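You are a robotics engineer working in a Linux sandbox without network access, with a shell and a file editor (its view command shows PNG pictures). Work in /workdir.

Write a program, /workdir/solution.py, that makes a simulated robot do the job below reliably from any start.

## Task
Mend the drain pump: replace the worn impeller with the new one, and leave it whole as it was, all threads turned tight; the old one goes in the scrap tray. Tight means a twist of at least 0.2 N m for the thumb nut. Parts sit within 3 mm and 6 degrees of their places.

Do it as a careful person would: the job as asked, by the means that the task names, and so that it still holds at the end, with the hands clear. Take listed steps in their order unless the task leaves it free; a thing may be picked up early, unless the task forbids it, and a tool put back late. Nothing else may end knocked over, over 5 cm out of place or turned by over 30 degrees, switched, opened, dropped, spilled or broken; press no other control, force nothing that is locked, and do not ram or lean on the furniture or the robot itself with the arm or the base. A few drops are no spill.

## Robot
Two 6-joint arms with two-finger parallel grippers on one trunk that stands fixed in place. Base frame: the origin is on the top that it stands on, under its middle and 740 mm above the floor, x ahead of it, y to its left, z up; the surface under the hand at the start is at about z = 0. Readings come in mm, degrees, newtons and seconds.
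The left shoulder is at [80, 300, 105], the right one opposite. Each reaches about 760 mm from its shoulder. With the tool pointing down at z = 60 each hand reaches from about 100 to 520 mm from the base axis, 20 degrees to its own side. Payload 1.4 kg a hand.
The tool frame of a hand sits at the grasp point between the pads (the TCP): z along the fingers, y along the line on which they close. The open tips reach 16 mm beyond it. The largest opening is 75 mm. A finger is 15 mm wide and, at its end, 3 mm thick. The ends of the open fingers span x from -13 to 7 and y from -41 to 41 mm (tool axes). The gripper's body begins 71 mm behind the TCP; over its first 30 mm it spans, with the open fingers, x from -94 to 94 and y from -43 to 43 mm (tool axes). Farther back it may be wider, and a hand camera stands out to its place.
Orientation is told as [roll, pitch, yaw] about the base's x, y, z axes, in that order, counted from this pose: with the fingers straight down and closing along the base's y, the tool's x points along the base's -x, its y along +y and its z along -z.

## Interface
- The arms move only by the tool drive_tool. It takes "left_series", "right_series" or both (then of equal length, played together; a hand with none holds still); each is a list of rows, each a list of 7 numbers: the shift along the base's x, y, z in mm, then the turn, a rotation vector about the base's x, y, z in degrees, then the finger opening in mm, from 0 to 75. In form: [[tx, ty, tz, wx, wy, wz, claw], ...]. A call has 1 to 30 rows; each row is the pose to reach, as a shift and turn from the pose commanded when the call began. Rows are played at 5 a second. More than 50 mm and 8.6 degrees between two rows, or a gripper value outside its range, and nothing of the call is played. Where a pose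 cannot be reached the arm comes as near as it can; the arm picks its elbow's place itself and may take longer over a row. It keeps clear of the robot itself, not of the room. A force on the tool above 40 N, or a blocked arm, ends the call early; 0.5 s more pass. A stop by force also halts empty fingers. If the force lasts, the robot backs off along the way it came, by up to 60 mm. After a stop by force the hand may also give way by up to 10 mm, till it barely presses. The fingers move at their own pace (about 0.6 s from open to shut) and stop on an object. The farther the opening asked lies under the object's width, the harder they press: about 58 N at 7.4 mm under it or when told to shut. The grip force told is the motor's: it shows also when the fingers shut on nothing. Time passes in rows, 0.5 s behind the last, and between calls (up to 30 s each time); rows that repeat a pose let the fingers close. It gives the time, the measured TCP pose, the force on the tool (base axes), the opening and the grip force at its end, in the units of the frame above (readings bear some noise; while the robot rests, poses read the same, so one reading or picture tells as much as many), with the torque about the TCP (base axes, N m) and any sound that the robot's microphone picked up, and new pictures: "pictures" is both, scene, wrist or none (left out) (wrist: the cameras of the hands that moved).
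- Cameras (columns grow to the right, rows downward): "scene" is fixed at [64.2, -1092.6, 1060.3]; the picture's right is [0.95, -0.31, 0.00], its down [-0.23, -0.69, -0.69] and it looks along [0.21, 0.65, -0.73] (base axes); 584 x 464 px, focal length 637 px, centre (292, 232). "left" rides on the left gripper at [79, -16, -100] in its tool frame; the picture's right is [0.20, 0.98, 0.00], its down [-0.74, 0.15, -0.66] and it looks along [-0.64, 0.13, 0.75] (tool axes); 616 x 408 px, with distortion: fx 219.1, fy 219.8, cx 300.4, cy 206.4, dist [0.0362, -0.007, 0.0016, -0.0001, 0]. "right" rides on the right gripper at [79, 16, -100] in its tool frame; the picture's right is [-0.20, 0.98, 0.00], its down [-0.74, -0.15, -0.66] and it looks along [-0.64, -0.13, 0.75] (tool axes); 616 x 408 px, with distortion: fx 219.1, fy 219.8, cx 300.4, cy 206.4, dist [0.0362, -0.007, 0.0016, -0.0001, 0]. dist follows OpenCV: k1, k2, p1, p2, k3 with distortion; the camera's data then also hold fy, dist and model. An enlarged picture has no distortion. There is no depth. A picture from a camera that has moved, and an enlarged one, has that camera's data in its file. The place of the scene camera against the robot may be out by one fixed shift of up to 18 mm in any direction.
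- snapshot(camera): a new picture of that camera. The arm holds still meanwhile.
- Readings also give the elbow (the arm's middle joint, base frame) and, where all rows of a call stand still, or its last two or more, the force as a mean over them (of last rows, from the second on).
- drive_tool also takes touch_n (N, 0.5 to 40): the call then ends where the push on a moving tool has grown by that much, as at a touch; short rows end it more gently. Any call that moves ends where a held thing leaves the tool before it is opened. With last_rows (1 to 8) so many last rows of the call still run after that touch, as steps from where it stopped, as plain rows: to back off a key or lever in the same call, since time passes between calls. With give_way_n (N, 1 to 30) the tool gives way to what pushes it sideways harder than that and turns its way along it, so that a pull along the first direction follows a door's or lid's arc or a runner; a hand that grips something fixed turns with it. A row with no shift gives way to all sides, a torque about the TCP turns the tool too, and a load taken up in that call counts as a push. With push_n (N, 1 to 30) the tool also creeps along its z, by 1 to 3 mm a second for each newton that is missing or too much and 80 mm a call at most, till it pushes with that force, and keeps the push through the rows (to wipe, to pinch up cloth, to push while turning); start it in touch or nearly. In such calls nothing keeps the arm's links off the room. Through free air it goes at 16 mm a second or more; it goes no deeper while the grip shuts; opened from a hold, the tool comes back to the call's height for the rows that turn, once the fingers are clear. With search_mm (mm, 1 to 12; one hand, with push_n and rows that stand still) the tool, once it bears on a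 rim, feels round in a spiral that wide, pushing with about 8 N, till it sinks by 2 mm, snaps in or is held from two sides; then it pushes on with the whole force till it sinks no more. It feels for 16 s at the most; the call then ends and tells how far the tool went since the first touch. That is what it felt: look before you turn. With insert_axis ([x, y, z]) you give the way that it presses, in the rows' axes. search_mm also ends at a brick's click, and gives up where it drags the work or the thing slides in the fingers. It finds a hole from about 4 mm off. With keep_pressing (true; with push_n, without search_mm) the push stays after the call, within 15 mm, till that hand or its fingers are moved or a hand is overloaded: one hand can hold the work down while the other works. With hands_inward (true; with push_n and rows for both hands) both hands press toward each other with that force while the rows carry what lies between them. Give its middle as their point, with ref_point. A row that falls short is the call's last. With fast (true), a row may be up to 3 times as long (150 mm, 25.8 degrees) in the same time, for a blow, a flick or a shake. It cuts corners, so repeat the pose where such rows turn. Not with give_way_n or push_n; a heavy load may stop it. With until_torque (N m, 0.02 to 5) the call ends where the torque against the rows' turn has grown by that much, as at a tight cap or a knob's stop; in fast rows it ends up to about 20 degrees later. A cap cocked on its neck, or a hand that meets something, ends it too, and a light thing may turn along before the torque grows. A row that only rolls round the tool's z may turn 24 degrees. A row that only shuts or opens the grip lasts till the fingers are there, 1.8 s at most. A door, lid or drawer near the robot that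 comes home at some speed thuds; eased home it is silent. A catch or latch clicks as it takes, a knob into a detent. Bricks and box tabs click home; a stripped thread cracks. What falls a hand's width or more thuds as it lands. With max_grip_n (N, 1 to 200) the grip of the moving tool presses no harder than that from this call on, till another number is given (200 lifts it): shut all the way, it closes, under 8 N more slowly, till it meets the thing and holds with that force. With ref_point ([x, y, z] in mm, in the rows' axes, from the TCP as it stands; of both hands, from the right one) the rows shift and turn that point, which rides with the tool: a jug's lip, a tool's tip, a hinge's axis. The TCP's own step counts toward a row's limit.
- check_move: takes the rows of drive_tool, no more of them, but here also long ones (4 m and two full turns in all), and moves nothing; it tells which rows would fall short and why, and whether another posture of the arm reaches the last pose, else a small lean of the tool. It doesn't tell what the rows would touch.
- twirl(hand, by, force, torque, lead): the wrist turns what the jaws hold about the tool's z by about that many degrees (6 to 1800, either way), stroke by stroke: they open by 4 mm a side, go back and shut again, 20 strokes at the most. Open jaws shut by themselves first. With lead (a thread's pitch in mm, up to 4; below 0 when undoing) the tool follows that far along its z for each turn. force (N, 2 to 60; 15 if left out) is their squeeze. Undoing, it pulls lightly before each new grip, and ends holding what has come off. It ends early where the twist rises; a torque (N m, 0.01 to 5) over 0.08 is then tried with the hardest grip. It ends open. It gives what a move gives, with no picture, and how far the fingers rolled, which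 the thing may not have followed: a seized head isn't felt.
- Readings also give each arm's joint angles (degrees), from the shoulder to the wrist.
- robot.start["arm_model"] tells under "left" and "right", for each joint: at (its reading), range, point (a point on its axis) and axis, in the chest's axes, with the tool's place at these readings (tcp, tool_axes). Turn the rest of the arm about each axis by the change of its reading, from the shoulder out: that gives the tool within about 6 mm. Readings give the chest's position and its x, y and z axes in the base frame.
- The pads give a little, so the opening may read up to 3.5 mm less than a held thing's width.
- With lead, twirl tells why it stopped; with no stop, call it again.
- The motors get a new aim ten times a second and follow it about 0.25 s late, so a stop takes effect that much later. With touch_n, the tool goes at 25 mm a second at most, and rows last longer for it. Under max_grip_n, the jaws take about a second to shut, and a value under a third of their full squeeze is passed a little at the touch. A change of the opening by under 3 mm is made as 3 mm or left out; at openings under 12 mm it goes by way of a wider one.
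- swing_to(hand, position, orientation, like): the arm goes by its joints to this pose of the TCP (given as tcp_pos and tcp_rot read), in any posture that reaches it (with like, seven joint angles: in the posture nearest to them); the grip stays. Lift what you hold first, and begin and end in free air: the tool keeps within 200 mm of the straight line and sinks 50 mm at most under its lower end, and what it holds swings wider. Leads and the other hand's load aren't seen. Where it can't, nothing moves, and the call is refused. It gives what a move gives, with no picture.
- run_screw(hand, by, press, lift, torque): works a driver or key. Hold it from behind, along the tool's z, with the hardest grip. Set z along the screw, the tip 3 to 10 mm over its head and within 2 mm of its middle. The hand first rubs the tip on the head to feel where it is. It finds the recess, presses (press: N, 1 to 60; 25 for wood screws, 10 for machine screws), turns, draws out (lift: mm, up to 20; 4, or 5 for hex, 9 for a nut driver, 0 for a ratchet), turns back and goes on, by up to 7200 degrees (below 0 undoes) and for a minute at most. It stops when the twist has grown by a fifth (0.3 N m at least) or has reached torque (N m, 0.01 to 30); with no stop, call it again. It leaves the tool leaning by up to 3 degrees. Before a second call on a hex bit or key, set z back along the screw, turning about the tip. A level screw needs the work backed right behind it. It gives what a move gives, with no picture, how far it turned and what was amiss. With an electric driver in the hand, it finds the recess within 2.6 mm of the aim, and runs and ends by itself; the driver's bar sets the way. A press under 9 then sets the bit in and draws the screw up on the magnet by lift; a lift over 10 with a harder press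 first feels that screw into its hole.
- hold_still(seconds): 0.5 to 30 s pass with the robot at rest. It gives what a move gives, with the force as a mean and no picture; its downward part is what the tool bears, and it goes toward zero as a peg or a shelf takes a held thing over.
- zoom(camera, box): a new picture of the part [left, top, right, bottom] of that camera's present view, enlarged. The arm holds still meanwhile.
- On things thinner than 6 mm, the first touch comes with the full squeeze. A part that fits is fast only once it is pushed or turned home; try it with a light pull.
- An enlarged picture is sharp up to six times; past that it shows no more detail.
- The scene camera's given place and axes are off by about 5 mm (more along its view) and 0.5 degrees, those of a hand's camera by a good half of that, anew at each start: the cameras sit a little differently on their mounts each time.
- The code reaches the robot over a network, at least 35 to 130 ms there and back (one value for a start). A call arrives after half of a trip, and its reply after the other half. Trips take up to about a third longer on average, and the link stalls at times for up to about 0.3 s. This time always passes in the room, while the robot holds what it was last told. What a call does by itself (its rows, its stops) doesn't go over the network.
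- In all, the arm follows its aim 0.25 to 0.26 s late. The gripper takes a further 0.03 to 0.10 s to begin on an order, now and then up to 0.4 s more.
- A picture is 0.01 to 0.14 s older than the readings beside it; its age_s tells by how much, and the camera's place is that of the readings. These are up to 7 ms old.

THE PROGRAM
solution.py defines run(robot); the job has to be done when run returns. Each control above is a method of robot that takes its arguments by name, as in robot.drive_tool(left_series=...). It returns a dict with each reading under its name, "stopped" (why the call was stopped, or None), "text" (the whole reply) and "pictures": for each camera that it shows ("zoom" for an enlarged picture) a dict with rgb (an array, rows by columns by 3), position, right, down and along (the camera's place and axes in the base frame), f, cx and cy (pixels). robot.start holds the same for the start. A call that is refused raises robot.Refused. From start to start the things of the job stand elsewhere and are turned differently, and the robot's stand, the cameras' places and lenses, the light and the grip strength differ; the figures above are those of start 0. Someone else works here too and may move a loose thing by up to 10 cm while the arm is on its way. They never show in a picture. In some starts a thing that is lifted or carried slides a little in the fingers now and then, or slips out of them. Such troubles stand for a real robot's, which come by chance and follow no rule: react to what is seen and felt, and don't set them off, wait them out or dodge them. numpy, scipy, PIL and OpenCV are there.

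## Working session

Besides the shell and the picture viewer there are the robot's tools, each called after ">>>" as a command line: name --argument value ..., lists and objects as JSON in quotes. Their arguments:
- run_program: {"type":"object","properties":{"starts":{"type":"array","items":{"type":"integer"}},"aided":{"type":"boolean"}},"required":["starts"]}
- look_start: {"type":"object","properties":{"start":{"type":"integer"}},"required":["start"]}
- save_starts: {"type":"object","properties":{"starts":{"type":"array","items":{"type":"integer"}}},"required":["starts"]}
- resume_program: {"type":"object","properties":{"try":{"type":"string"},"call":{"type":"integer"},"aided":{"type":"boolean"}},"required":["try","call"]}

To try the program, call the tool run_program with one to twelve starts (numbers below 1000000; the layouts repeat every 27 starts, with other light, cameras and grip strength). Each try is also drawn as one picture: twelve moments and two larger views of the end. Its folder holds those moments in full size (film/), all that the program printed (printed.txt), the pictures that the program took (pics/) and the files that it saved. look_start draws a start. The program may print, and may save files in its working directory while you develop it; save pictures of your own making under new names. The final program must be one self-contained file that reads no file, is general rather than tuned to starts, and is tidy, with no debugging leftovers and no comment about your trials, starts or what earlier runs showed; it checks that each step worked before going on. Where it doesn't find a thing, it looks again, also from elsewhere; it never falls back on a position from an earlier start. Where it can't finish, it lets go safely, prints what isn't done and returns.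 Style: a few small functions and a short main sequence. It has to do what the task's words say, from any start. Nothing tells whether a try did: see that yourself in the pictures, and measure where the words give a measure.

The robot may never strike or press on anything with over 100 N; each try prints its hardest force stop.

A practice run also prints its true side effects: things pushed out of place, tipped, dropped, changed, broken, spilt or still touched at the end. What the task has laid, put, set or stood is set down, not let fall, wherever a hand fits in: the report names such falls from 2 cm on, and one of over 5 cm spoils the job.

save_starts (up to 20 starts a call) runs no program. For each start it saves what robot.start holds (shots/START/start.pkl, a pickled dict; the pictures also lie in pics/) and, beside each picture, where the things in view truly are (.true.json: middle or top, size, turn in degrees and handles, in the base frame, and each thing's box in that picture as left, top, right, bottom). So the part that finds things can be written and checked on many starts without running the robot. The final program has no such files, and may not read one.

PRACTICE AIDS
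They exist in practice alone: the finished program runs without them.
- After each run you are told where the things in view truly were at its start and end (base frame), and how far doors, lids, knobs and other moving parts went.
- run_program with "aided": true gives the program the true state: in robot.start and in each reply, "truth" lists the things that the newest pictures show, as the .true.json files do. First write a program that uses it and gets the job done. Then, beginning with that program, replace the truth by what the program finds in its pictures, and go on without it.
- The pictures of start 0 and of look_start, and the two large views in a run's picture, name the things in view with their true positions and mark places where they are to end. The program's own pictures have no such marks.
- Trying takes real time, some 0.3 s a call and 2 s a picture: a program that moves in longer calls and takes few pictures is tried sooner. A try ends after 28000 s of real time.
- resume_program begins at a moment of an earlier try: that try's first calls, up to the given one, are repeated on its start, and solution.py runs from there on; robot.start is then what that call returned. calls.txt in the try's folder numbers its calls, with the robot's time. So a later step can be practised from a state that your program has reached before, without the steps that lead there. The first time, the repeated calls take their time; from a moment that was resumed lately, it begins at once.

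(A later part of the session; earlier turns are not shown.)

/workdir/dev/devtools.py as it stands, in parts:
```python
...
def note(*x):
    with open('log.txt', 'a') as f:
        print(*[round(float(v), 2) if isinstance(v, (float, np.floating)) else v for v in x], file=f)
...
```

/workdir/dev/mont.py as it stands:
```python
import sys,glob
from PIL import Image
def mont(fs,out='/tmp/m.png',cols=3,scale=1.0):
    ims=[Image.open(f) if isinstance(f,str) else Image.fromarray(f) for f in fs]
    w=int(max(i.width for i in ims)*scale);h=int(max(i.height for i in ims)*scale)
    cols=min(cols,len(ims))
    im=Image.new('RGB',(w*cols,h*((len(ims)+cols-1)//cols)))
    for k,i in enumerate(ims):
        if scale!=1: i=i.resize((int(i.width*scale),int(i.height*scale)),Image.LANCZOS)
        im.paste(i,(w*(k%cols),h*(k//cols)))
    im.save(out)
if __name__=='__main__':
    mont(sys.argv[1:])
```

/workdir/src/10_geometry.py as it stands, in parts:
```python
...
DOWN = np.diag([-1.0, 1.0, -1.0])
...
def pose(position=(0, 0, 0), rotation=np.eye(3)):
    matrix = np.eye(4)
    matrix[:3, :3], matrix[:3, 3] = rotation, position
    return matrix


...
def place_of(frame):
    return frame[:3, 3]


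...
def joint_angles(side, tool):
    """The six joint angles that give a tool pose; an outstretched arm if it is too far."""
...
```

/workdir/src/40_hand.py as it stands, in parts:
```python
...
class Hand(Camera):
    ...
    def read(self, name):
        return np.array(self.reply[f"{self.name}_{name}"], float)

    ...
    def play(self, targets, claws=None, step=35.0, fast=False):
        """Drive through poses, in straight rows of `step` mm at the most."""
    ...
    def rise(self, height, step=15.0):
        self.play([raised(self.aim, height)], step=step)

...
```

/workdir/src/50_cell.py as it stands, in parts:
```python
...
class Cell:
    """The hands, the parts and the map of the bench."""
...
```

```bash
cd /workdir && cat src/60_carry* src/70_nuts* src/80_main* dev/devtools.py dev/build.sh dev/lib.py
```

```text
# ---------------------------------------------------------------- taking, setting down and fitting

def sight(cell, hand, base, slack, *parts):
    """From one close picture, correct the pose of `base` and of parts that are on or above it."""
    middle = np.mean([part.middle for part in (base, *parts)], 0)
    view = hand.look(middle, max(norm(part.middle - middle) + 0.8 * part.radius for part in (base, *parts)) + slack + 5)
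    if not cell.see(hand, view, base, (slack, 2, min(slack / 2, 5))):
        raise Trouble(f"the {base.name} is not where it was", base)
    for part in parts:
        if not any(cell.see(hand, view, part, doubt) for doubt in ((2, 1.5, 2), (6, 8, 8))):
            raise Trouble(f"the {part.name} is not where it should be", part)


def sight_part(cell, hand, part, slack):
    if isinstance(part.carrier, Part):
        sight(cell, hand, part.carrier, slack, part)
    else:
        sight(cell, hand, part, slack)


def line_up(hand, look, goal, tolerance):
    """Look and move by turns until the hand stands at the pose that `goal` gives."""
    for attempt in range(10):
        look(5 if attempt else 18)
        miss = apply(goal(), GRIP) - apply(hand.pose, GRIP)
        turned = norm(turn_between(hand.pose, goal()))
        note("  miss", miss, turned, hand.sag * 10)  # dev
        if max(norm(miss[:2]), abs(miss[2]) / 2, turned / 1.3) < tolerance * (1 + 0.15 * attempt):
            return
        hand.reach(goal())
    raise Trouble("the hand does not come to rest where it should")


def plan_grip(cell, part, target):
    """The hand, and its pose in the part's frame, that best serve both to take and to deliver it."""
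    options = []
    for hand, lean in itertools.product(cell.hands, (10, 18, 26, 34)):
        posts, grips = cell.posts(hand), [gripping(UP * part.grip, yaw, lean) for yaw in range(0, 360, 15)]
        taking, giving = ([effort(hand, posts, frame @ grip, part.entry + 15) for grip in grips]
                          for frame in (part.pose, target))
        stride = part.period // 15
        options += [(taking[i] + min(giving[i % stride::stride]) + (lean / 15) ** 2 + 3 * (hand is not cell.busy),
                     hand, grip) for i, grip in enumerate(grips)]
    note(" plan", part.name, min(option[0] for option in options))  # dev
    return min(options, key=lambda option: option[0])[1:]


def effort(hand, posts, tool, lift):
    return strain(hand, posts, tool, lift) + (joint_angles(hand.name, tool)[5] / 50) ** 2


def best_turn(cell, part, target):
    """Of the ways in which a held part may stand at a target, the easiest, in the target's frame."""
    hand, posts = part.carrier, cell.posts(part.carrier)
    return min(part.turns(np.eye(4)), key=lambda way: effort(hand, posts, target @ way @ inv(part.local), part.entry + 15))


def straddle(cell, hand, part, grip, claw):
    """Bring the open fingers down on both sides of a part."""
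    above = part.height - part.grip + 10
    travel(cell, hand, raised(grip(), above + 30), claw)
    line_up(hand, lambda slack: sight_part(cell, hand, part, slack), lambda: raised(grip(), above), 1.3)
    hand.rise(apply(grip(), GRIP)[2] - apply(hand.pose, GRIP)[2], step=7)


def take(cell, part, target):
    hand, grip = plan_grip(cell, part, target)
    straddle(cell, hand, part, lambda: part.pose @ grip, part.width + 16)
    sight_part(cell, hand, part, 4)
    hand.set_claw(part.width - 5)
    if not hand.grips or abs(hand.gap - part.width) > 3.5:
        raise Trouble(f"the fingers missed the {part.name}", part)
    support, before = part.carrier, hand.pose[2, 3]
    part.settle(part.pose, hand)
    hand.rise(6 + 0.025 * norm(part.middle - hand.shoulder), step=4)
    note("  lift", hand.pose[2, 3] - before)  # dev
    if support is cell.pump:
        if hand.pose[2, 3] < before + 2.5:
            hand.rise(-8)
            let_go(part, support)
            raise Trouble(f"the {part.name} does not come off")
        hand.rise(part.entry + 5, step=4)


def let_go(part, support):
    hand = part.carrier
    part.settle(part.pose, support)
    hand.set_claw(part.width + 16)
    hand.rise(part.height - part.grip + 25, step=8)


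def parking_spot(cell, hand, part):
    """A pose on the bare bench near the pump, with room for the hand and within its easy reach."""
    free = cell.bare.copy()
    for other in cell.standing():
        if other is not part:
            free &= distances(other.middle) > other.radius + (40 if other.rough else 0)
    room = distance_transform_edt(free) * CELL - part.radius
    cost = (distances(cell.pump.middle) + 4 * (abs(distances(hand.shoulder) - 300) - 70).clip(0)
            + 3 * (60 - room).clip(0) + 1000 * (room < 25))
    return upright(*CELLS[np.unravel_index(cost.argmin(), cost.shape)])


def check_bare(cell, hand, part, spot):
    """Make sure that nothing has come to lie where a part is to be set down."""
    view, near = hand.overview(), distances(place_of(spot)) < part.radius + 8
    eye, solids = place_of(view.camera), hand.body() + placed(part.pose, part.model)
    open_to_view = np.zeros_like(near)
    open_to_view[near] = (first_hit(solids, eye, CELLS[near] - eye)[0] < 0) & view.shows(view.pixel(CELLS[near]))
    covered = binary_opening(open_to_view & ~bare_cells(view), iterations=2)
    note("  covered", covered.sum(), open_to_view.sum(), near.sum())  # dev
    if covered.any():
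        cell.bare &= ~covered
        raise Trouble(f"something lies where the {part.name} was to go")


def put_down(cell, part, support, target):
    """Lower a held part onto the pose that `target` gives, until it stands, and let it go."""
    hand, way = part.carrier, best_turn(cell, part, target())
    travel(cell, hand, raised(target() @ way @ inv(part.local), 50))
    if support:
        sight(cell, hand, support, 18, part)
    else:
        sight(cell, hand, part, 4)
        check_bare(cell, hand, part, target())
    hand.reach(raised(target() @ way @ inv(part.local), 16))
    held_up = hand.lower(40)
    if held_up < 5:
        raise Trouble(f"the {part.name} found nothing to stand on")
    hand.rise(held_up - 2)
    let_go(part, support)
    sight_part(cell, hand, part, 8)


def height_over_seat(cell, part):
    return (inv(cell.pump.pose @ part.seat) @ part.pose)[2, 3]


def put_on_pump(cell, part, rests_at):
    """Thread a held part onto its studs or shaft, until it is at most `rests_at` over its seat."""
    hand, seat = part.carrier, part.seat @ best_turn(cell, part, cell.pump.pose @ part.seat)

    def goal():
        return cell.pump.pose @ raised(seat, part.entry + 4) @ inv(part.local)

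    travel(cell, hand, raised(goal(), 25))
    line_up(hand, lambda slack: sight(cell, hand, cell.pump, slack, part), goal, 0.6)
    held_up = hand.lower(part.entry + 20)
    sight(cell, hand, cell.pump, 4, part)
    note("  inserted", held_up, place_of(inv(cell.pump.pose @ seat) @ part.pose), euler(inv(cell.pump.pose @ seat) @ part.pose))  # dev
    if height_over_seat(cell, part) > rests_at:
        raise Trouble(f"the {part.name} does not go home")
    hand.rise(held_up - 2)
    let_go(part, cell.pump)
    sight(cell, hand, cell.pump, 4, part)
    note("  released", place_of(inv(cell.pump.pose @ seat) @ part.pose), euler(inv(cell.pump.pose @ seat) @ part.pose))  # dev


# ---------------------------------------------------------------- turning the nuts

PITCH, THREAD = 1.0, 6.0  # mm a turn; height over the seat at which a nut leaves its thread
OPEN, LIGHT, FIRM = 38.0, 22.5, 10.0  # finger openings asked for at a nut
TWIST = 0.32  # N m, beyond the joints' friction


def plan_strokes(cell, nut):
    """The hand, its lean and the yaws (in the pump's frame) between which it best turns a nut."""
    options = []
    for hand, lean in itertools.product(cell.hands, (10, 15, 20, 25)):
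        posts = cell.posts(hand)
        yaws = bearing(nut.middle - hand.shoulder) - yaw_of(cell.pump.pose) + np.arange(-110, 111, 10)
        strains = [strain(hand, posts, cell.pump.pose @ gripping(apply(nut.seat, UP * nut.grip), yaw, lean), 20)
                   for yaw in yaws]
        options += [(max(strains[i - 1:j + 2]) + 500 / (j - i) + (lean / 10) ** 2, hand, lean, yaws[i], yaws[j])
                    for i, j in itertools.combinations(range(1, len(yaws) - 1), 2) if j - i >= 6]
    note(" strokes", [round(float(v)) for v in min(options, key=lambda option: option[0])[::2]])  # dev
    return min(options, key=lambda option: option[0])[1:]


class Strokes:
    """A hand at a nut that turns it stroke by stroke; `way` is 1 to undo it and -1 to do it up."""

    def __init__(self, cell, nut, way):
        self.cell, self.nut, self.way, self.offset = cell, nut, way, np.zeros(3)
        self.hand, self.lean, *ends = plan_strokes(cell, nut)
        self.start, self.sweep = ends[way < 0], ends[1] - ends[0]
        self.friction = []
        straddle(cell, self.hand, nut, lambda: self.grip(0), OPEN)
        self.offset = place_of(self.hand.aim) - place_of(self.hand.pose)
        self.go_back(0)
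        self.correct(0.8)

    def grip(self, angle, press=0.0):
        """The tool's pose on the nut, so many degrees into a stroke."""
        point = place_of(self.nut.local) + UP * (self.nut.grip + self.way * PITCH * angle / 360 - press)
        return pose(self.offset) @ self.cell.pump.pose @ gripping(point, self.start + self.way * angle, self.lean)

    def twist(self):
        return -self.way * self.hand.read("ft_torque")[2]

    def way_back(self, angle):
        """Back to the start of the stroke and a little beyond, so that the joints' friction is taken up."""
        return [self.grip(a) for a in (angle, *np.linspace(angle, -10, 2 + int(angle / 20))[1:], 0)]

    def go_back(self, angle):
        self.hand.play(self.way_back(angle), OPEN, fast=True)

    def correct(self, gain=0.4):
        """See where the nut is now, and centre the next stroke on it."""
        sight_part(self.cell, self.hand, self.nut, 4)
        miss = apply(self.grip(0), GRIP) - self.offset - apply(self.hand.pose, GRIP)
        self.offset = self.offset + gain * miss
        self.height = height_over_seat(self.cell, self.nut)
        self.friction.append(self.twist())
        note("  stroke", self.height, miss, self.twist(), int(time.time() - DEV['t0']))  # dev

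    def quick(self, claw, press=0.0):
        forth = [self.grip(a, press) for a in (*np.linspace(0, self.sweep, 1 + int(np.ceil(self.sweep / 20))), self.sweep)]
        back = self.way_back(self.sweep)
        self.hand.play([self.grip(0)] + forth + back, [OPEN] + [claw] * len(forth) + [OPEN] * len(back), fast=True)
        self.nut.local = raised(self.nut.local, self.way * PITCH * self.sweep / 360)
        self.correct()

    def creep(self, angles, claw, limit, press=0.0):
        """Turn in steps until the twist has grown to a limit; gives the last angle and the twist."""
        self.hand.set_claw(claw)
        for angle in angles:
            self.hand.play([self.grip(angle, press)] * 2, fast=True)
            twist = self.twist() - np.median(self.friction)
            note("   creep", angle, twist, turn_between(self.hand.aim, self.hand.pose)[2], self.hand.read("force"))  # dev
            if twist > limit:
                break
        return angle, twist

    def careful(self):
        """A stroke that stops where the nut meets its seat, and then tightens; gives the twist."""
        angle, twist = self.creep(np.arange(12, self.sweep, 12), LIGHT, 0.13)
        if twist > 0.13:
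            angle, twist = self.creep(angle + np.arange(0, 21, 2.5), FIRM, TWIST, press=8)
            self.hand.play([self.grip(angle - 2)])
        self.hand.set_claw(OPEN)
        self.go_back(angle)
        self.correct()
        return twist

    def leave(self):
        self.hand.rise(30, step=8)


def unscrew(cell, nut):
    """Turn a nut up to the end of its thread and a good turn beyond."""
    strokes = Strokes(cell, nut, 1)
    first = strokes.height
    for turned in np.arange(0, 3600, strokes.sweep):
        if strokes.height > THREAD - 0.6:
            break
        strokes.quick(LIGHT - 1.5 * (turned > 300 and strokes.height < first + 0.4))
    else:
        raise Trouble("a thumb nut does not come undone")
    for _ in np.arange(0, 400, strokes.sweep):
        strokes.quick(LIGHT)
    strokes.leave()


def screw_tight(cell, nut):
    strokes = Strokes(cell, nut, -1)
    for _ in range(int(4500 / strokes.sweep)):
        if strokes.height > 0.5 + PITCH * strokes.sweep / 360:
            strokes.quick(LIGHT, press=3 * (strokes.height > THREAD - 1))
        elif strokes.careful() > TWIST:
            strokes.leave()
            return
    raise Trouble("a thumb nut does not get tight")


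# ---------------------------------------------------------------- the job

def park(cell, part):
    """Take a part off the pump and stand it on the bench."""
    if part.carrier is cell.pump and part in cell.nuts:
        unscrew(cell, part)
    if part.carrier not in cell.hands:
        take(cell, part, parking_spot(cell, cell.busy, part))
    spot = parking_spot(cell, part.carrier, part)
    put_down(cell, part, None, lambda: spot)


def scrap(cell, part):
    def floor():
        return raised(cell.tray.pose, 4)

    if part.carrier not in cell.hands:
        take(cell, part, floor())
    put_down(cell, part, cell.tray, floor)


def mount(cell, part):
    """Put a part on the pump, and do it up if it is a nut."""
    if part.carrier not in (*cell.hands, cell.pump):
        take(cell, part, cell.pump.pose @ part.seat)
    if part.carrier in cell.hands:
        put_on_pump(cell, part, THREAD + 2.5 if part in cell.nuts else 1.5)
    if part in cell.nuts:
        screw_tight(cell, part)


def recover(cell, lost):
    """Back off after trouble, and find out where things are."""
    hand = cell.busy
    held = cell.held(hand)
    if not (held and hand.grips):
        hand.set_claw(max(hand.gap + 10, 45) if hand.gap < 65 else 75)
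        lost = held[0] if held else lost
    hand.rise(45)
    if lost and not (lost.carrier is hand and hand.grips):
        find(cell, lost)


def persist(cell, step, part):
    """Do a step; after trouble, recover and try again."""
    for _ in range(6):
        save_cell(cell)  # dev
        note("STEP", step.__name__, part.name, "call", DEV['calls'], int(time.time() - DEV['t0']))  # dev
        try:
            return step(cell, part)
        except Trouble as trouble:
            note("TROUBLE", trouble)  # dev
            recover(cell, trouble.lost)
    raise Trouble(f"could not {step.__name__} the {part.name}")


def steps(cell):
    return ([(park, nut) for nut in cell.nuts] + [(park, cell.cover), (scrap, cell.worn), (mount, cell.new),
                                                   (mount, cell.cover)] + [(mount, nut) for nut in cell.nuts])


def run(robot):
    cell = Cell(robot)
    cell.new.seat = cell.worn.seat
    survey(cell)
    for step, part in steps(cell):
        persist(cell, step, part)
    travel(cell, cell.busy, cell.busy.home)
# ---- dev tools
import pickle, time
from PIL import Image
np.set_printoptions(precision=1, suppress=True, linewidth=220)
DEV = dict(n=0, view=None, truth=[], t0=time.time(), calls=0)
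def note(*x):
    with open('log.txt', 'a') as f:
        print(*[round(float(v), 2) if isinstance(v, (float, np.floating)) else v for v in x], file=f)
def mark(view, points, agree):
    if DEV['view'] is not view:
        DEV['view'] = view; DEV['n'] += 1; DEV['im'] = view.rgb.copy()
    for u, g in zip(view.pixel(points), agree):
        cv2.circle(DEV['im'], (int(round(u[0])), int(round(u[1]))), 1, (0, 255, 0) if g else (255, 0, 255), -1)
    Image.fromarray(DEV['im']).save('fit%03d.jpg' % DEV['n'], quality=80)
def seen_truth(reply):
    DEV['truth'] = reply.get('truth', []); DEV['calls'] += 1
def true(*names):
    return [(*[int(v) for v in x['centre']], int(x['yaw']), x['tilt']) for x in DEV['truth'] if x['name'] in names]
def true_of(part, frame):
    t = true({'pump': 'drain pump motor', 'cover': 'pump cover'}.get(part.name, part.name))
    return min(t, key=lambda x: norm(np.array(x[:2]) - place_of(frame)[:2])) if t else ''
def trace(h, n, options):
    DEV['calls'] += 1
    extra = ' | '.join(l for l in h.reply['text'].split('\n') if not l.startswith(('clock', 'left_', 'right_', 'chest', 'right joints allow', 'left joints allow')))
    note('    .' if not extra.strip() else '  !!', DEV['calls'], h.reply['clock'], h.name[0], n, h.read('tcp_pos'), 'lag', place_of(h.pose) - place_of(h.aim), 'F', h.read('force'), 'T', (h.read('ft_torque') * 100).astype(int), 'gap', h.gap, float(h.read('gripper_force')), options or '', extra)
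def euler(T): return Rotation.from_matrix(T[:3, :3]).as_euler('xyz', degrees=True)
def save_cell(cell, name=None):
    cams = cell.hands + [cell.scene]; robot = cams[0].robot
    keep = [(c, dict(c.__dict__)) for c in cams]
    for c in cams:
        c.robot = None
        if hasattr(c, 'reply'): c.reply = {k: v for k, v in c.reply.items() if k not in ('pictures', 'arm_model')}
    def plain(o):
        d = dict(o.__dict__)
        for k in ('model', 'rough', 'lens', 'robot'): d.pop(k, None)
        if 'carrier' in d: d['carrier'] = None if o.carrier is None else (cell.parts + cell.hands).index(o.carrier)
        return d
    data = dict(parts=[plain(p) for p in cell.parts], cams=[plain(c) for c in cams], lens=[dict(c.lens.__dict__, rgb=None, looks=None) for c in cams],
                busy=cell.hands.index(cell.busy), bare=np.packbits(cell.bare), clutter=cell.clutter)
    for c, d in keep: c.__dict__.update(d)
    pickle.dump(data, open(name or 'cell%04d.pkl' % DEV['calls'], 'wb'))
def load_cell(robot, path):
    data = pickle.load(open(path, 'rb'))
    class Fake: pass
    fake = Fake(); fake.start = pickle.load(open('/workdir/shots/0/start.pkl', 'rb'))
    cell = Cell(fake)
    for p, d in zip(cell.parts, data['parts']):
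        p.local, p.seat = d['local'], d['seat']; p.carrier = None if d['carrier'] is None else (cell.parts + cell.hands)[d['carrier']]
    for c, d, l in zip(cell.hands + [cell.scene], data['cams'], data['lens']):
        c.__dict__.update(d); c.robot = robot; c.lens.__dict__.update(l)
    cell.busy = cell.hands[data['busy']]; cell.clutter = data['clutter']
    cell.bare = np.unpackbits(data['bare'])[:cell.bare.size].reshape(cell.bare.shape).astype(bool)
    return cell
#!/bin/bash
# build.sh [experiment]: dev build; build.sh final: clean build
cd /workdir
if [ "$1" = final ]; then cat src/*.py | grep -v '# dev$' > solution.py
else cat src/*.py dev/devtools.py ${1:+dev/$1.py} > solution.py; fi
python3 -m py_compile solution.py
# offline helpers: exec(open('dev/lib.py').read())
import glob,json,sys,os
sys.path.insert(0,'/workdir/dev')
for _f in sorted(glob.glob('/workdir/src/*.py'))+['/workdir/dev/devtools.py']: exec(compile(open(_f).read(),_f,'exec'))
from mont import mont
from scipy.optimize import least_squares
def note(*x): print(*[round(float(v), 2) if isinstance(v, (float, np.floating)) else v for v in x])
def mark(view,points,agree):
    im=getattr(view,'im',None)
    if im is None: im=view.im=view.rgb.copy()
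    for u,g in zip(view.pixel(points),agree): cv2.circle(im,(int(round(u[0])),int(round(u[1]))),1,(0,255,0) if g else (255,0,255),-1)
def load(f):
    p=json.load(open(f.replace('.png','.json'))); p['rgb']=np.array(Image.open(f).convert('RGB')); return p
def bundle(views,build,D,free,rounds=4,slack=(12,4,4),cols=3):
    """views: [View, guess, others]"""
    for it in range(rounds):
        m=build(D); data=[]
        for v in views:
            v[0].im=None
            T,q=fit(v[0],m,v[1],v[2],slack if it==0 else (2,1,1)); v[1]=T
            if it in (0,rounds-1): print(place_of(T),euler(T),round(q,2))
            sol=placed(T,m); pts,nor,st=visible_edges(v[0],sol,list(v[2])); px=v[0].pixel(pts)
            off,tr=nearest_edges(edge_response(v[0],px,nor,st,10),np.zeros(len(pts)),4 if it<rounds-2 else 2)
            # reference: nearest hull edge of owner
            refs=[]
            cand=[]
            for i,s in enumerate(sol):
                ring=cv2.convexHull(v[0].pixel(s.points).astype(np.float32),returnPoints=False)[:,0]
                cand+=[(i,a,b) for a,b in zip(ring,np.roll(ring,-1))]
            A=np.array([sol[i].points[a] for i,a,b in cand]);B=np.array([sol[i].points[b] for i,a,b in cand])
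            for p in pts:
                t=(((p-A)*(B-A)).sum(1)/(((B-A)**2).sum(1)+1e-9)).clip(0,1); k=norm(A+(B-A)*t[:,None]-p,axis=1).argmin(); refs.append((*cand[k],t[k]))
            data.append((refs,px+nor*off[:,None],nor,tr))
        cache={}
        def res(x):
            key=tuple(x[:len(free)])
            if key not in cache:
                m=build({**D,**dict(zip(free,x))}); cache[key]=[np.array([m[i].points[a]*(1-t)+m[i].points[b]*t for i,a,b,t in d[0]]) for d in data]
            out=[]
            for j,(v,(refs,tg,nor,tr)) in enumerate(zip(views,data)):
                c=x[len(free)+6*j:][:6]; T=pose(c[:3])@swung(v[1],apply(v[1],np.mean(cache[key][j],0)),c[3:])
                out.append(((v[0].pixel(apply(T,cache[key][j]))-tg)*nor).sum(1)*tr)
            return np.concatenate(out+[(x[:len(free)]-[D[k] for k in free])*.5])
        if free:
            s=least_squares(res,np.r_[[D[k] for k in free],np.zeros(6*len(views))],loss='cauchy',f_scale=1.,max_nfev=8,x_scale=1.)
            D.update(zip(free,s.x)); print({k:round(float(D[k]),2) for k in free})
    mont([v[0].im for v in views],cols=cols)
def look_at(view,u,v,r=3): return (view.looks[v-r:v+r+1,u-r:u+r+1].mean((0,1))/LOOK_WEIGHT).round(2).tolist()
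```

View /workdir/start0/pics/000_scene.png

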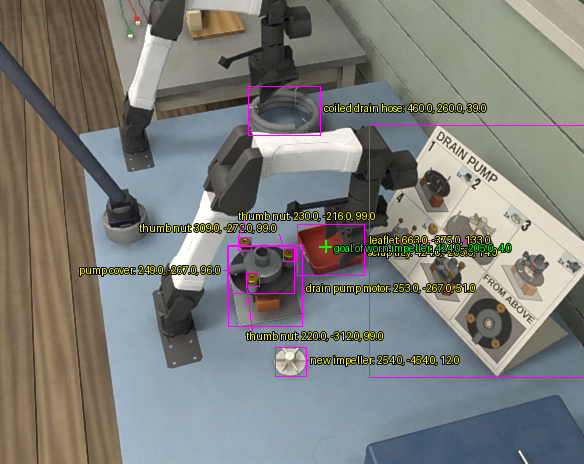

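```bash
cd /workdir && grep -h '  !!' runs/02[45]_*/log.txt | cut -c1-600 | head -12
cat > dev/e18.py <<'EOF'
def run(robot):
    cell = Cell(robot)
    for hand in cell.hands:
        hand.rise(40)
        note(hand.name, 'pose', place_of(hand.pose), hand.read('joint angles'), joint_angles(hand.name, hand.pose))
        goal = hand.home
        rot = Rotation.from_matrix(goal[:3, :3] @ DOWN).as_euler('xyz', degrees=True)
        t = hand.reply['clock']
        hand.reply = robot.swing_to(hand=hand.name, position=[float(v) for v in place_of(goal)], orientation=[float(v) for v in rot])
        note(hand.reply['text'])
        note('took', hand.reply['clock'] - t, 'off', place_of(hand.pose) - place_of(goal), (joint_angles(hand.name, goal) - joint_angles(hand.name, hand.pose)) * 10)
        hand.aim = goal
        hand.play([goal]); note('after still row', place_of(hand.pose) - place_of(goal))
        # limit of reach against the model
        for d in range(0, 200):
            p = pose(place_of(goal) + (d, 0, 0), goal[:3, :3])
            if joint_angles(hand.name, p)[3] < -88 or joint_angles(hand.name, p)[3] > 88: break
        note('model limit', d, joint_angles(hand.name, p))
        r = robot.check_move(**{hand.name + '_series': [[d + k, 0, 0, 0, 0, 0, 75] for k in range(-12, 30, 3)]})
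        note(r['text'][:1200])
EOF
dev/build.sh e18
```

```text
  !! 171 349.3 r 5 [ 283.8 -148.9  142.9] lag [ 0.3 -3.7 -1.4] F [-0.5 -0.2  0.7] T [ 1 -2 -1] gap 20.1 0.1  stopped in row 5 (right hand): the held thing left the tool; the commanded pose is now the measured one
  !! 368 836.3 r 4 [ 209.7 -126.6  145.1] lag [ -0.1  -0.5 -17.4] F [-1.8 -1.9 -2.8] T [ 4 -7 -1] gap 48.3 0.1  right hand out of reach, approached as far as the arm can: row 3 (row 3: joint 4 at its end (1 is at the shoulder); short by 4.0 mm and 0.0 degrees)
  !! 364 748.2 r 22 [ 429.3 -357.   116.1] lag [17.8 10.   2. ] F [ 0.2 -0.1 -0.8] T [ 2 -3  4] gap 20.9 0.2 True stopped in row 9 (right hand): the held thing left the tool; the commanded pose is now the measured one
  !! 378 773.5 r 22 [ 428.  -356.2  113.1] lag [15.2  7.4 -1.4] F [ 0.8  0.3 -0.1] T [ 4 -8  0] gap 21.5 0.1 True stopped in row 9 (right hand): the held thing left the tool; the commanded pose is now the measured one
  !! 392 799.4 r 22 [ 423.6 -354.5  112.3] lag [12.4 11.  -3. ] F [ 0.  -0.5  1. ] T [ 5 -3  3] gap 21.2 0.1 True stopped in row 9 (right hand): the held thing left the tool; the commanded pose is now the measured one
  !! 404 821.6 r 20 [ 427.5 -371.4  115. ] lag [16.2 -6.3  0.1] F [0.  0.6 1.1] T [-1 -9  3] gap 20.9 0.0 True stopped in row 7 (right hand): the held thing left the tool; the commanded pose is now the measured one
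```

>>> run_program --starts '[5]' --aided true

```text
start 5: the program ran to its end; ended at 7 s after 8 calls; force stops 0; side effects: none; picture: runs/026_start5/film.png
truly, at the start (base frame, mm): drain pump motor middle [456.0, -314.0, 51.0], turned -106.0 degrees; new impeller middle [245.0, -280.0, 12.0], turned 28.0 degrees; pump cover middle [452.0, -314.0, 96.0], turned -106.0 degrees; thumb nut middle [510.0, -330.0, 99.0], turned -106.0 degrees; thumb nut middle [442.0, -260.0, 99.0], turned -106.0 degrees; thumb nut middle [416.0, -354.0, 99.0], turned -105.0 degrees; pump scrap top [395.0, -99.0, 4.0], turned -111.0 degrees; coiled drain hose middle [460.0, 210.0, 39.0], turned -90.0 degrees; tool case middle [470.0, -830.0, 58.0], turned -2.0 degrees; scrap tray middle [395.0, -99.0, 14.0], turned -111.0 degrees
truly, at the end (base frame, mm): drain pump motor middle [456.0, -314.0, 51.0], turned -106.0 degrees; new impeller middle [245.0, -280.0, 12.0], turned 28.0 degrees; pump cover middle [452.0, -314.0, 96.0], turned -106.0 degrees; thumb nut middle [510.0, -330.0, 99.0], turned -106.0 degrees; thumb nut middle [442.0, -260.0, 99.0], turned -106.0 degrees; thumb nut middle [416.0, -354.0, 99.0], turned -105.0 degrees; pump scrap top [395.0, -99.0, 4.0], turned -111.0 degrees; coiled drain hose middle [460.0, 210.0, 39.0], turned -90.0 degrees
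```

```bash
cd /workdir && cut -c1-900 runs/026_start5/log.txt; sed -n '/call 33[0-9]/,$p' runs/025_start5/log.txt | tail -0; grep -n -B22 -A3 '!! 364' runs/025_*/log.txt | cut -c1-220
```

```text
    . 1 1.2 l 3 [395.3 294.9 146.4] lag [-0.1 -0.1 -7. ] F [-1.  -0.3 -3.1] T [ 3 -4 -2] gap 75.1 0.0  
left pose [395.3 294.9 146.4] [ 0.5 23.1  0.  71.6 83.7 89.5  0.6] [-0.5 23.1 71.6 83.7 89.4 -0.6]
clock: 2.5
left_tcp_pos: [267.9, 296.3, 210.3]
left_tcp_rot: [-0.2, -15.6, -0.4]
left_force: [0.9, 0.9, 2.7]
left_ft_torque: [-0.04, -0.03, 0.02]
left_finger_gap: 75.1
left_gripper_force: 0.2
left_joint angles: [0.9, -15.0, 0.0, 97.0, 82.5, 89.9, 0.5]
left_elbow: [12.0, 301.1, 360.0]
right_tcp_pos: [188.3, -629.3, 117.7]
right_tcp_rot: [-0.7, 0.3, -0.4]
right_force: [-0.5, -0.2, -0.2]
right_ft_torque: [-0.03, 0.04, 0.03]
right_finger_gap: 75.1
right_gripper_force: 0.1
right_joint angles: [-62.1, 21.7, 0.0, 80.3, 77.5, 90.6, -61.7]
right_elbow: [114.9, -404.1, 350.0]
chest position: [-0.2, -0.1, 105.0]
chest axes: [[1.0, 0.0001, 0.0], [-0.0001, 1.0, 0.0], [0.0, 0.0, 1.0]]
took 1.3 off [ 2.2 -0.6  2.1] [ 0.1 -0.8  5.2  1.6  0.7  4.5]
    . 2 3.3 l 1 [267.9 296.2 210.3] lag [ 2.2 -0.7  2.1] F [1.5 1.4 1.5] T [-1 -3  4] gap 75.1 0.0  
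after still row [ 2.2 -0.7  2.1]
model limit 184 [-0.4 28.3 48.6 88.1 89.9  0.4]
left hand would fall short: row 8, 9, 10, 11, 12, 13, 14 (row 8: joint 4 at its end (1 is at the shoulder); short by 4.0 mm and 0.0 degrees; no clear posture reaches the last pose from here; it does with the tool turned by [10.0, -11.0, 3.0] degrees about the base axes)
    . 3 4.7 r 3 [ 188.7 -627.7  149.7] lag [ 0.5  1.3 -8. ] F [ 0.2 -4.3  0.5] T [ 2 -7  2] gap 75.1 0.0  
right pose [ 188.7 -627.7  149.7] [-61.9  21.3   0.   73.6  83.8  90.7 -61.6] [-61.9  21.3  73.6  83.8  89.3 -61.6]
clock: 6.0
left_tcp_pos: [267.8, 296.2, 210.2]
left_tcp_rot: [-0.2, -15.5, -0.4]
left_force: [0.5, 1.0, 1.4]
left_ft_torque: [-0.07, -0.01, 0.04]
left_finger_gap: 75.1
left_gripper_force: 0.0
left_joint angles: [0.9, -15.0, 0.0, 97.0, 82.5, 89.9, 0.5]
left_elbow: [12.0, 301.1, 360.0]
right_tcp_pos: [135.0, -492.7, 208.7]
right_tcp_rot: [-0.4, -15.2, -68.2]
right_force: [1.3, 1.4, 0.1]
right_ft_torque: [0.0, 0.1, 0.0]
right_finger_gap: 75.1
right_gripper_force: 0.0
right_joint angles: [-68.3, -15.1, 0.0, 97.4, 82.5, 90.4, -0.1]
right_elbow: [42.0, -255.0, 360.1]
chest position: [-0.2, -0.1, 105.0]
chest axes: [[1.0, 0.0, 0.0], [0.0, 1.0, 0.0], [0.0, 0.0, 1.0]]
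took 1.3 off [ 0.3 -1.   0.5] [-3.  -0.7  1.6  1.1  3.4  2.1]
    . 4 6.8 r 1 [ 134.6 -492.6  209. ] lag [-0.1 -0.9  0.8] F [1.2 0.6 0.6] T [-2  2  3] gap 75.1 0.1  
after still row [-0.1 -0.9  0.8]
model limit 199 [-35.   13.6  69.   84.8  81.7  32.8]
every row is in reach
runs/025_start5/log.txt-661-   see 158 thumb nut 1.0 [ 410.2 -367.    93.7] [   0.3    0.2 -138.5] (410, -360, 105, 14, 0)
runs/025_start5/log.txt-662-  stroke 3.96 [ 0.3 -1.   1.6] 0.05 1468
runs/025_start5/log.txt-663-    . 354 721.7 r 22 [ 409.5 -363.5  115.7] lag [-1.4  2.7  0.9] F [-2.9  0.3 -1. ] T [ 6  2 -8] gap 37.7 0.1 True 
runs/025_start5/log.txt-664-   see 159 pump 0.93 [ 452.  -326.     0.1] [  -0.     0.4 -107.8] (450, -322, 51, -107, 0)
runs/025_start5/log.txt-665-   see 159 thumb nut 1.0 [ 410.3 -366.9   93.7] [   0.3    0.1 -138.4] (410, -361, 105, 174, 0)
runs/025_start5/log.txt-666-  stroke 3.96 [ 0.8 -0.1 -0.4] 0.08 1477
runs/025_start5/log.txt-667-    . 356 727.5 r 22 [ 409.  -362.1  115.1] lag [-2.3  4.   0.5] F [-4.1  1.8 -1.6] T [ 9  0 -4] gap 37.7 0.1 True 
runs/025_start5/log.txt-668-   see 160 pump 0.93 [ 451.4 -326.6    0.1] [  -0.1    0.4 -107.9] (450, -322, 51, -107, 0)
runs/025_start5/log.txt-669-   see 160 thumb nut 1.0 [ 409.7 -367.4   93.8] [   0.3    0.1 -138.6] (410, -361, 105, -28, 0)
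runs/025_start5/log.txt-670-  stroke 4.03 [ 0.8 -2.   0.3] 0.04 1485
runs/025_start5/log.txt-671-    . 358 733.3 r 22 [ 409.7 -364.7  116. ] lag [-1.5  2.7  1.2] F [-2.5  0.8 -0.7] T [ 2  3 -8] gap 38.0 0.0 True 
runs/025_start5/log.txt-672-   see 161 pump 0.94 [ 451.7 -326.7    0.1] [  -0.1    0.3 -107.9] (450, -322, 51, -107, 0)
runs/025_start5/log.txt-673-   see 161 thumb nut 0.98 [ 410.3 -367.5   93.8] [   0.3   -0.  -138.5] (410, -361, 105, 122, 0)
runs/025_start5/log.txt-674-  stroke 3.93 [ 0.7  0.5 -0.6] 0.08 1493
runs/025_start5/log.txt-675-    . 360 739.2 r 22 [ 411.4 -364.6  116.4] lag [-0.6  2.7  1.9] F [-6.5  1.5 -3.4] T [ 4 -6 -9] gap 38.0 0.0 True 
runs/025_start5/log.txt-676-   see 162 pump 0.95 [ 451.5 -326.7   -0.1] [  -0.1    0.4 -107.9] (450, -322, 51, -107, 0)
runs/025_start5/log.txt-677-   see 162 thumb nut 1.0 [ 410.2 -367.5   93.5] [   0.2    0.  -138.4] (410, -361, 105, -83, 0)
runs/025_start5/log.txt-678-  stroke 3.98 [-1.2  0.4 -1.3] 0.09 1501
runs/025_start5/log.txt-679-    . 362 744.9 r 22 [ 409.8 -364.5  115.1] lag [-1.6  2.6  1.4] F [-6.   2.4 -2.1] T [  6   1 -10] gap 37.7 0.2 True 
runs/025_start5/log.txt-680-   see 163 pump 0.94 [ 451.6 -326.6    0.1] [  -0.     0.4 -107.9] (450, -322, 51, -107, 0)
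runs/025_start5/log.txt-681-   see 163 thumb nut 1.0 [ 410.1 -367.5   93.8] [   0.2    0.  -138.5] (410, -361, 105, 64, 0)
runs/025_start5/log.txt-682-  stroke 3.97 [0.4 0.3 0.2] 0.1 1509
runs/025_start5/log.txt:683:  !! 364 748.2 r 22 [ 429.3 -357.   116.1] lag [17.8 10.   2. ] F [ 0.2 -0.1 -0.8] T [ 2 -3  4] gap 20.9 0.2 True stopped in row 9 (right hand): the held thing left the tool; the commanded pos
runs/025_start5/log.txt-684-TROUBLE the right arm stopped: stopped in row 9 (right hand): the held thing left the tool; the commanded pose is now the measured one
runs/025_start5/log.txt-685-    . 365 749.2 r 1 [ 427.  -358.1  115.8] lag [-2.3 -1.1 -0.3] F [-1.   1.  -0.5] T [  3 -10  -2] gap 44.9 0.1  
runs/025_start5/log.txt-686-    . 366 750.7 r 4 [ 424.5 -356.7  160.5] lag [-4.8  0.3 -0.6] F [-1.7  0.4 -2.6] T [ 2 -5  1] gap 44.9 0.1  
```

```bash
cd /workdir && sed -n '686,760p' runs/025_start5/log.txt | cut -c1-200; grep -E '^  stroke|^STEP| strokes' runs/025_start5/log.txt | tail -42 | cut -c1-60 | paste - - 
```

```text
    . 366 750.7 r 4 [ 424.5 -356.7  160.5] lag [-4.8  0.3 -0.6] F [-1.7  0.4 -2.6] T [ 2 -5  1] gap 44.9 0.1  
STEP park thumb nut call 366 1516
 strokes [36, 10, 177]
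 travel right level 160 [ 410.1 -367.6  151.8] [-12.8  19.7  72.1  86.   80.6  77.9]
    . 367 757.0 r 27 [ 404.9 -365.5  162.9] lag [-5.1 -1.4  2.6] F [-0.1  0.3 -0.4] T [ 3 -2 -1] gap 38.0 0.0  
   see 164 pump 0.89 [ 448.9 -325.2    0.1] [  -0.     0.3 -104.9] (447, -322, 51, -104, 0)
   see 164 thumb nut 0.97 [ 409.6 -367.8   93.3] [   0.3    0.  -135.4] (409, -362, 105, 65, 0)
  miss [  4.4   0.9 -33. ] 3.38 [-1.7 -1.5  2.5 -2.4  0.2 -0.7]
    . 369 759.5 r 7 [ 405.3 -367.1  127.2] lag [-4.5 -4.7  3.4] F [-4.6  0.2 -1.4] T [-5  0  1] gap 38.0 0.2  
   see 165 pump 0.91 [ 448.7 -322.5    0.1] [  -0.3    0.5 -104.6] (447, -322, 51, -104, 0)
   see 165 thumb nut 1.0 [ 409.6 -366.    93. ] [  -0.     0.1 -135.2] (409, -362, 105, 65, 0)
  miss [4.2 4.3 2.5] 1.1 [ 5.8  3.1 -8.4  2.9 -7.4  3.6]
    . 371 761.9 r 7 [ 407.9 -363.6  129.9] lag [-4.9 -4.9  4.5] F [ 0.9 -0.6  2.4] T [1 5 4] gap 38.0 0.1  
   see 166 pump 0.92 [ 448.8 -323.1    0.6] [  -0.2    0.3 -104.6] (447, -322, 51, -104, 0)
   see 166 thumb nut 1.0 [ 409.6 -366.7   93.5] [   0.1    0.  -135.2] (409, -362, 105, 65, 0)
  miss [1.5 0.3 0.2] 0.44 [  8.2   6.4 -12.4   5.   -9.6   6.2]
    . 373 763.4 r 3 [ 408.  -363.8  114.7] lag [-4.8 -5.1  4.1] F [ 0.9 -0.7  2.4] T [-4  5 -1] gap 38.0 0.1  
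    . 374 764.6 r 3 [ 408.8 -362.7  112.5] lag [-5.4 -4.5  1.5] F [3.1 0.1 2.1] T [-2  8 -2] gap 38.0 0.0 True 
   see 167 pump 0.91 [ 449.1 -323.4    0.4] [  -0.1    0.4 -104.6] (447, -322, 51, -104, 0)
   see 167 thumb nut 0.93 [ 409.8 -367.1   93.3] [   0.1   -0.  -135.2] (409, -362, 105, 65, 0)
  stroke 3.2 [ 0.9 -1.2  2.4] 0.02 1531
    . 376 770.4 r 22 [ 411.2 -360.5  111.9] lag [-4.  -0.9 -0.7] F [-0.6  0.3 -1.1] T [ 3  0 -8] gap 38.0 0.0 True 
   see 168 pump 0.9 [ 448.2 -325.7    0.4] [  -0.1    0.3 -105. ] (447, -322, 51, -104, 0)
   see 168 thumb nut 1.0 [ 408.5 -369.    93.7] [   0.2   -0.1 -135.6] (408, -362, 105, 67, 0)
  stroke 3.5 [-2.7 -5.3  3.5] 0.08 1541
  !! 378 773.5 r 22 [ 428.  -356.2  113.1] lag [15.2  7.4 -1.4] F [ 0.8  0.3 -0.1] T [ 4 -8  0] gap 21.5 0.1 True stopped in row 9 (right hand): the held thing left the tool; the commanded pose is now
TROUBLE the right arm stopped: stopped in row 9 (right hand): the held thing left the tool; the commanded pose is now the measured one
    . 379 774.6 r 1 [ 427.3 -357.1  113.2] lag [-0.7 -0.9  0.1] F [1.  0.3 0.2] T [ 2 -2  1] gap 45.5 0.0  
    . 380 776.0 r 4 [ 422.3 -356.5  158.7] lag [-5.7 -0.3  0.6] F [-5.7  0.9 -4. ] T [ 3 -3  1] gap 45.5 0.2  
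STEP park thumb nut call 380 1550
 strokes [36, 10, 174]
 travel right level 160 [ 408.5 -369.1  151.8] [-13.1  19.5  72.4  86.1  80.5  77.9]
    . 381 782.2 r 27 [ 406.  -366.8  164.9] lag [-2.5 -1.2  4.6] F [-0.3  0.4  1.2] T [6 1 6] gap 38.3 0.0  
   see 169 pump 0.91 [ 448.  -324.9    0.3] [  -0.4    0.2 -104.5] (447, -322, 51, -103, 0)
   see 169 thumb nut 0.95 [ 409.  -368.    93.2] [  -0.    -0.3 -135.1] (408, -363, 105, 68, 0)
  miss [  2.8   2.1 -35.1] 2.78 [  8.2   6.4 -12.4   5.   -9.6   6.2]
    . 383 784.7 r 7 [ 409.2 -365.5  130.4] lag [-4.3 -5.5  5.1] F [ 0.9 -0.3  0.9] T [-3  4  4] gap 38.3 0.0  
   see 170 pump 0.91 [ 448.  -323.1    0.5] [  -0.4    0.3 -104.2] (447, -322, 51, -103, 0)
   see 170 thumb nut 1.0 [ 408.8 -366.8   93.6] [  -0.    -0.2 -134.8] (408, -363, 105, 68, 0)
  miss [-0.2  2.1 -0.2] 0.3 [ 10.1   6.7 -11.9   5.3 -11.5   8.7]
    . 385 787.0 r 7 [ 409.1 -363.7  130.3] lag [-4.2 -5.5  4.9] F [0.  0.4 1.7] T [1 5 2] gap 38.3 0.1  
   see 171 pump 0.92 [ 448.1 -323.3    0.2] [  -0.4    0.3 -104.2] (447, -322, 51, -103, 0)
   see 171 thumb nut 1.0 [ 408.9 -367.1   93.4] [  -0.1   -0.2 -134.8] (408, -363, 105, 68, 0)
  miss [-0.  -0.  -0.3] 0.1 [ 10.3   6.8 -11.9   5.6 -11.2   8.7]
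    . 387 788.6 r 3 [ 409.5 -362.6  114.7] lag [-3.8 -4.4  4.7] F [1.1 0.2 1.5] T [-2  5  8] gap 38.3 0.2  
    . 388 789.8 r 3 [ 408.7 -361.8  110.8] lag [-4.1 -2.5  0.6] F [ 0.   1.3 -0.6] T [-2  6 -9] gap 38.3 0.1 True 
   see 172 pump 0.89 [ 447.8 -325.     0.3] [  -0.4    0.2 -104.4] (447, -322, 51, -103, 0)
   see 172 thumb nut 0.91 [ 408.3 -368.8   93.5] [  -0.    -0.2 -135. ] (408, -363, 105, 68, 0)
  stroke 3.23 [-0.2 -3.8  4.3] 0.09 1566
    . 390 795.8 r 22 [ 408.8 -364.6  111.7] lag [-3.3 -0.6 -2.1] F [ 6.4 -1.1  2.1] T [ 6  5 -3] gap 38.0 0.2 True 
   see 173 pump 0.93 [ 447.1 -325.7    0.4] [  -0.4    0.2 -104.3] (446, -322, 51, -103, 0)
   see 173 thumb nut 0.97 [ 407.8 -369.6   93.6] [   0.    -0.3 -134.9] (408, -363, 105, 68, 0)
  stroke 3.23 [-0.8 -1.8  3.6] 0.03 1578
  !! 392 799.4 r 22 [ 423.6 -354.5  112.3] lag [12.4 11.  -3. ] F [ 0.  -0.5  1. ] T [ 5 -3  3] gap 21.2 0.1 True stopped in row 9 (right hand): the held thing left the tool; the commanded pose is now
TROUBLE the right arm stopped: stopped in row 9 (right hand): the held thing left the tool; the commanded pose is now the measured one
    . 393 800.4 r 1 [ 422.1 -355.6  112.3] lag [-1.5 -1.1  0. ] F [-0.3  0.1 -0.1] T [ 8 -7  0] gap 45.2 0.0  
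    . 394 801.9 r 4 [ 419.2 -355.2  157.3] lag [-4.4 -0.7  0. ] F [-5.2  0.5 -3.4] T [ 2 -4 -2] gap 45.2 0.1  
STEP park thumb nut call 394 1590
 strokes [37, 10, 163]
 travel right level 160 [ 407.8 -369.7  151.7] [-13.1  19.6  72.3  84.7  80.9  68. ]
    . 395 808.1 r 27 [ 404.7 -367.5  164.6] lag [-2.6 -1.3  4.4] F [ 0.6 -0.3  1.3] T [0 2 5] gap 38.3 0.1  
   see 174 pump 0.87 [ 446.  -325.5    0.5] [  -0.6    0.2 -103.2] (445, -322, 51, -102, 0)
   see 174 thumb nut 0.97 [ 408.4 -369.7   93.1] [  -0.2   -0.3 -133.8] (408, -364, 105, 69, 0)
  miss [  3.2   1.  -34.9] 1.81 [ 10.3   6.8 -11.9   5.6 -11.2   8.7]
    . 397 810.5 r 7 [ 408.3 -366.   130.1] lag [-4.  -5.2  5.4] F [-0.5 -1.4  1.4] T [-7  5  0] gap 38.3 0.1  
   see 175 pump 0.91 [ 446.3 -323.4    0.3] [  -0.6    0.2 -102.9] (445, -322, 51, -102, 0)
   see 175 thumb nut 1.0 [ 408.8 -368.3   93. ] [  -0.1   -0.3 -133.5] (408, -364, 105, 69, 0)
  miss [ 0.1  1.  -0.5] 0.4 [ 10.    6.3 -10.5   4.5 -11.7   7.9]
    . 399 812.1 r 3 [ 407.4 -365.6  112.3] lag [-4.9 -4.8  3.1] F [-2.4  1.   0.4] T [ 3  1 -3] gap 38.3 0.0  
    . 400 813.3 r 3 [ 407.8 -363.9  112.5] lag [-5.4 -3.7  1.1] F [-3.8  1.  -1.2] T [ -2   1 -11] gap 38.3 0.0 True 
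   see 176 pump 0.91 [ 446.2 -323.7    0.6] [  -0.6    0.2 -102.9] (445, -322, 51, -102, 0)
   see 176 thumb nut 0.95 [ 408.7 -368.9   93.4] [  -0.1   -0.3 -133.5] (408, -364, 105, 69, 0)
  stroke 2.79 [ 0.6 -1.8  2.5] 0.11 1603
    . 402 818.7 r 20 [ 411.4 -365.3  112.7] lag [-2.2 -3.1 -1.2] F [ 5.6 -1.5  2. ] T [-4  9  1] gap 37.7 0.1 True 
   see 177 pump 0.93 [ 446.3 -325.4    1.2] [  -0.4    0.4 -103. ] (445, -323, 51, -102, 0)
  stroke 3.88 [-0.7  0.1  0.1] 0.04 1212	  stroke 3.88 [ 0.8 -1.2  0.1] 0.03 1219
  stroke 3.89 [-0.3  1.4 -0.3] 0.1 1227	  stroke 3.9 [ 1.3 -1.4 -0.7] 0.07 1239
  stroke 3.85 [-0.2 -0.2 -0.2] 0.07 1251	  stroke 3.91 [ 1.2 -0.3  0.4] 0.09 1262
  stroke 3.91 [0.6 0.5 0.8] 0.09 1274	  stroke 3.83 [-0.   0.3 -0.8] 0.02 1287
  stroke 3.92 [ 1.1 -0.6  0.6] 0.08 1301	  stroke 3.88 [-0.4  0.3  0. ] 0.09 1312
  stroke 4.03 [-0.4  0.1  0.6] 0.07 1325	  stroke 4.07 [-1.2  0.1  0.4] 0.08 1335
  stroke 4.01 [ 0.5  1.1 -0.4] 0.09 1349	  stroke 4.11 [ 0.9 -1.2 -0.3] 0.07 1361
  stroke 4.04 [-2.   1.3 -0.8] 0.02 1373	  stroke 4.14 [-1.4  0.2  1.1] 0.07 1384
  stroke 4.06 [ 0.  -0.2  0.5] 0.08 1396	  stroke 4.1 [ 0.4 -0.7 -0.2] 0.1 1408
  stroke 4.07 [-0.6  0.3  1.2] 0.05 1421	STEP park thumb nut call 340 1424
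 strokes [36, 10, 177]	  stroke 3.69 [ 0.2 -2.4  3.7] 0.09 1435
  stroke 3.97 [-1.9 -4.2  3.3] 0.07 1449	  stroke 3.98 [ 1.9 -1.4  1.9] 0.05 1458
  stroke 3.96 [ 0.3 -1.   1.6] 0.05 1468	  stroke 3.96 [ 0.8 -0.1 -0.4] 0.08 1477
  stroke 4.03 [ 0.8 -2.   0.3] 0.04 1485	  stroke 3.93 [ 0.7  0.5 -0.6] 0.08 1493
  stroke 3.98 [-1.2  0.4 -1.3] 0.09 1501	  stroke 3.97 [0.4 0.3 0.2] 0.1 1509
STEP park thumb nut call 366 1516	 strokes [36, 10, 177]
  stroke 3.2 [ 0.9 -1.2  2.4] 0.02 1531	  stroke 3.5 [-2.7 -5.3  3.5] 0.08 1541
STEP park thumb nut call 380 1550	 strokes [36, 10, 174]
  stroke 3.23 [-0.2 -3.8  4.3] 0.09 1566	  stroke 3.23 [-0.8 -1.8  3.6] 0.03 1578
STEP park thumb nut call 394 1590	 strokes [37, 10, 163]
  stroke 2.79 [ 0.6 -1.8  2.5] 0.11 1603	  stroke 2.42 [-4.2 -3.   2.5] -0.01 1614
```

```bash
cd /workdir && python3 -c "
import sys; sys.path.insert(0,'dev')
from mont import mont
mont(['runs/025_start5/fit%03d.jpg'%i for i in (158,163,167,168,172,173)],3,'/tmp/m.png')" && grep -n -A12 'call 340' runs/025_start5/log.txt | cut -c1-200 | head -30; sed -n '360,366p;376,379p' runs/025_start5/calls.txt | cut -c1-400
```

```text
360 739.2 s drive_tool
361 739.3 s zoom
362 744.9 s drive_tool
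363 745.1 s zoom
364 748.2 s drive_tool
365 749.2 s drive_tool
366 750.7 s drive_tool
376 770.4 s drive_tool
377 770.6 s zoom
378 773.5 s drive_tool
379 774.6 s drive_toolTraceback (most recent call last):
  File "<string>", line 4, in <module>
    mont(['runs/025_start5/fit%03d.jpg'%i for i in (158,163,167,168,172,173)],3,'/tmp/m.png')
    ~~~~^^^^^^^^^^^^^^^^^^^^^^^^^^^^^^^^^^^^^^^^^^^^^^^^^^^^^^^^^^^^^^^^^^^^^^^^^^^^^^^^^^^^^
  File "/workdir/dev/mont.py", line 6, in mont
    cols=min(cols,len(ims))
TypeError: '<' not supported between instances of 'int' and 'str'
```

```bash
cd /workdir && cat dev/mont.py && python3 -c "
import sys; sys.path.insert(0,'dev')
from mont import mont
mont(['runs/025_start5/fit%03d.jpg'%i for i in (158,163,167,168,172,173)],cols=3)"
```

```text
import sys,glob
from PIL import Image
def mont(fs,out='/tmp/m.png',cols=3,scale=1.0):
    ims=[Image.open(f) if isinstance(f,str) else Image.fromarray(f) for f in fs]
    w=int(max(i.width for i in ims)*scale);h=int(max(i.height for i in ims)*scale)
    cols=min(cols,len(ims))
    im=Image.new('RGB',(w*cols,h*((len(ims)+cols-1)//cols)))
    for k,i in enumerate(ims):
        if scale!=1: i=i.resize((int(i.width*scale),int(i.height*scale)),Image.LANCZOS)
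        im.paste(i,(w*(k%cols),h*(k//cols)))
    im.save(out)
if __name__=='__main__':
    mont(sys.argv[1:])
```

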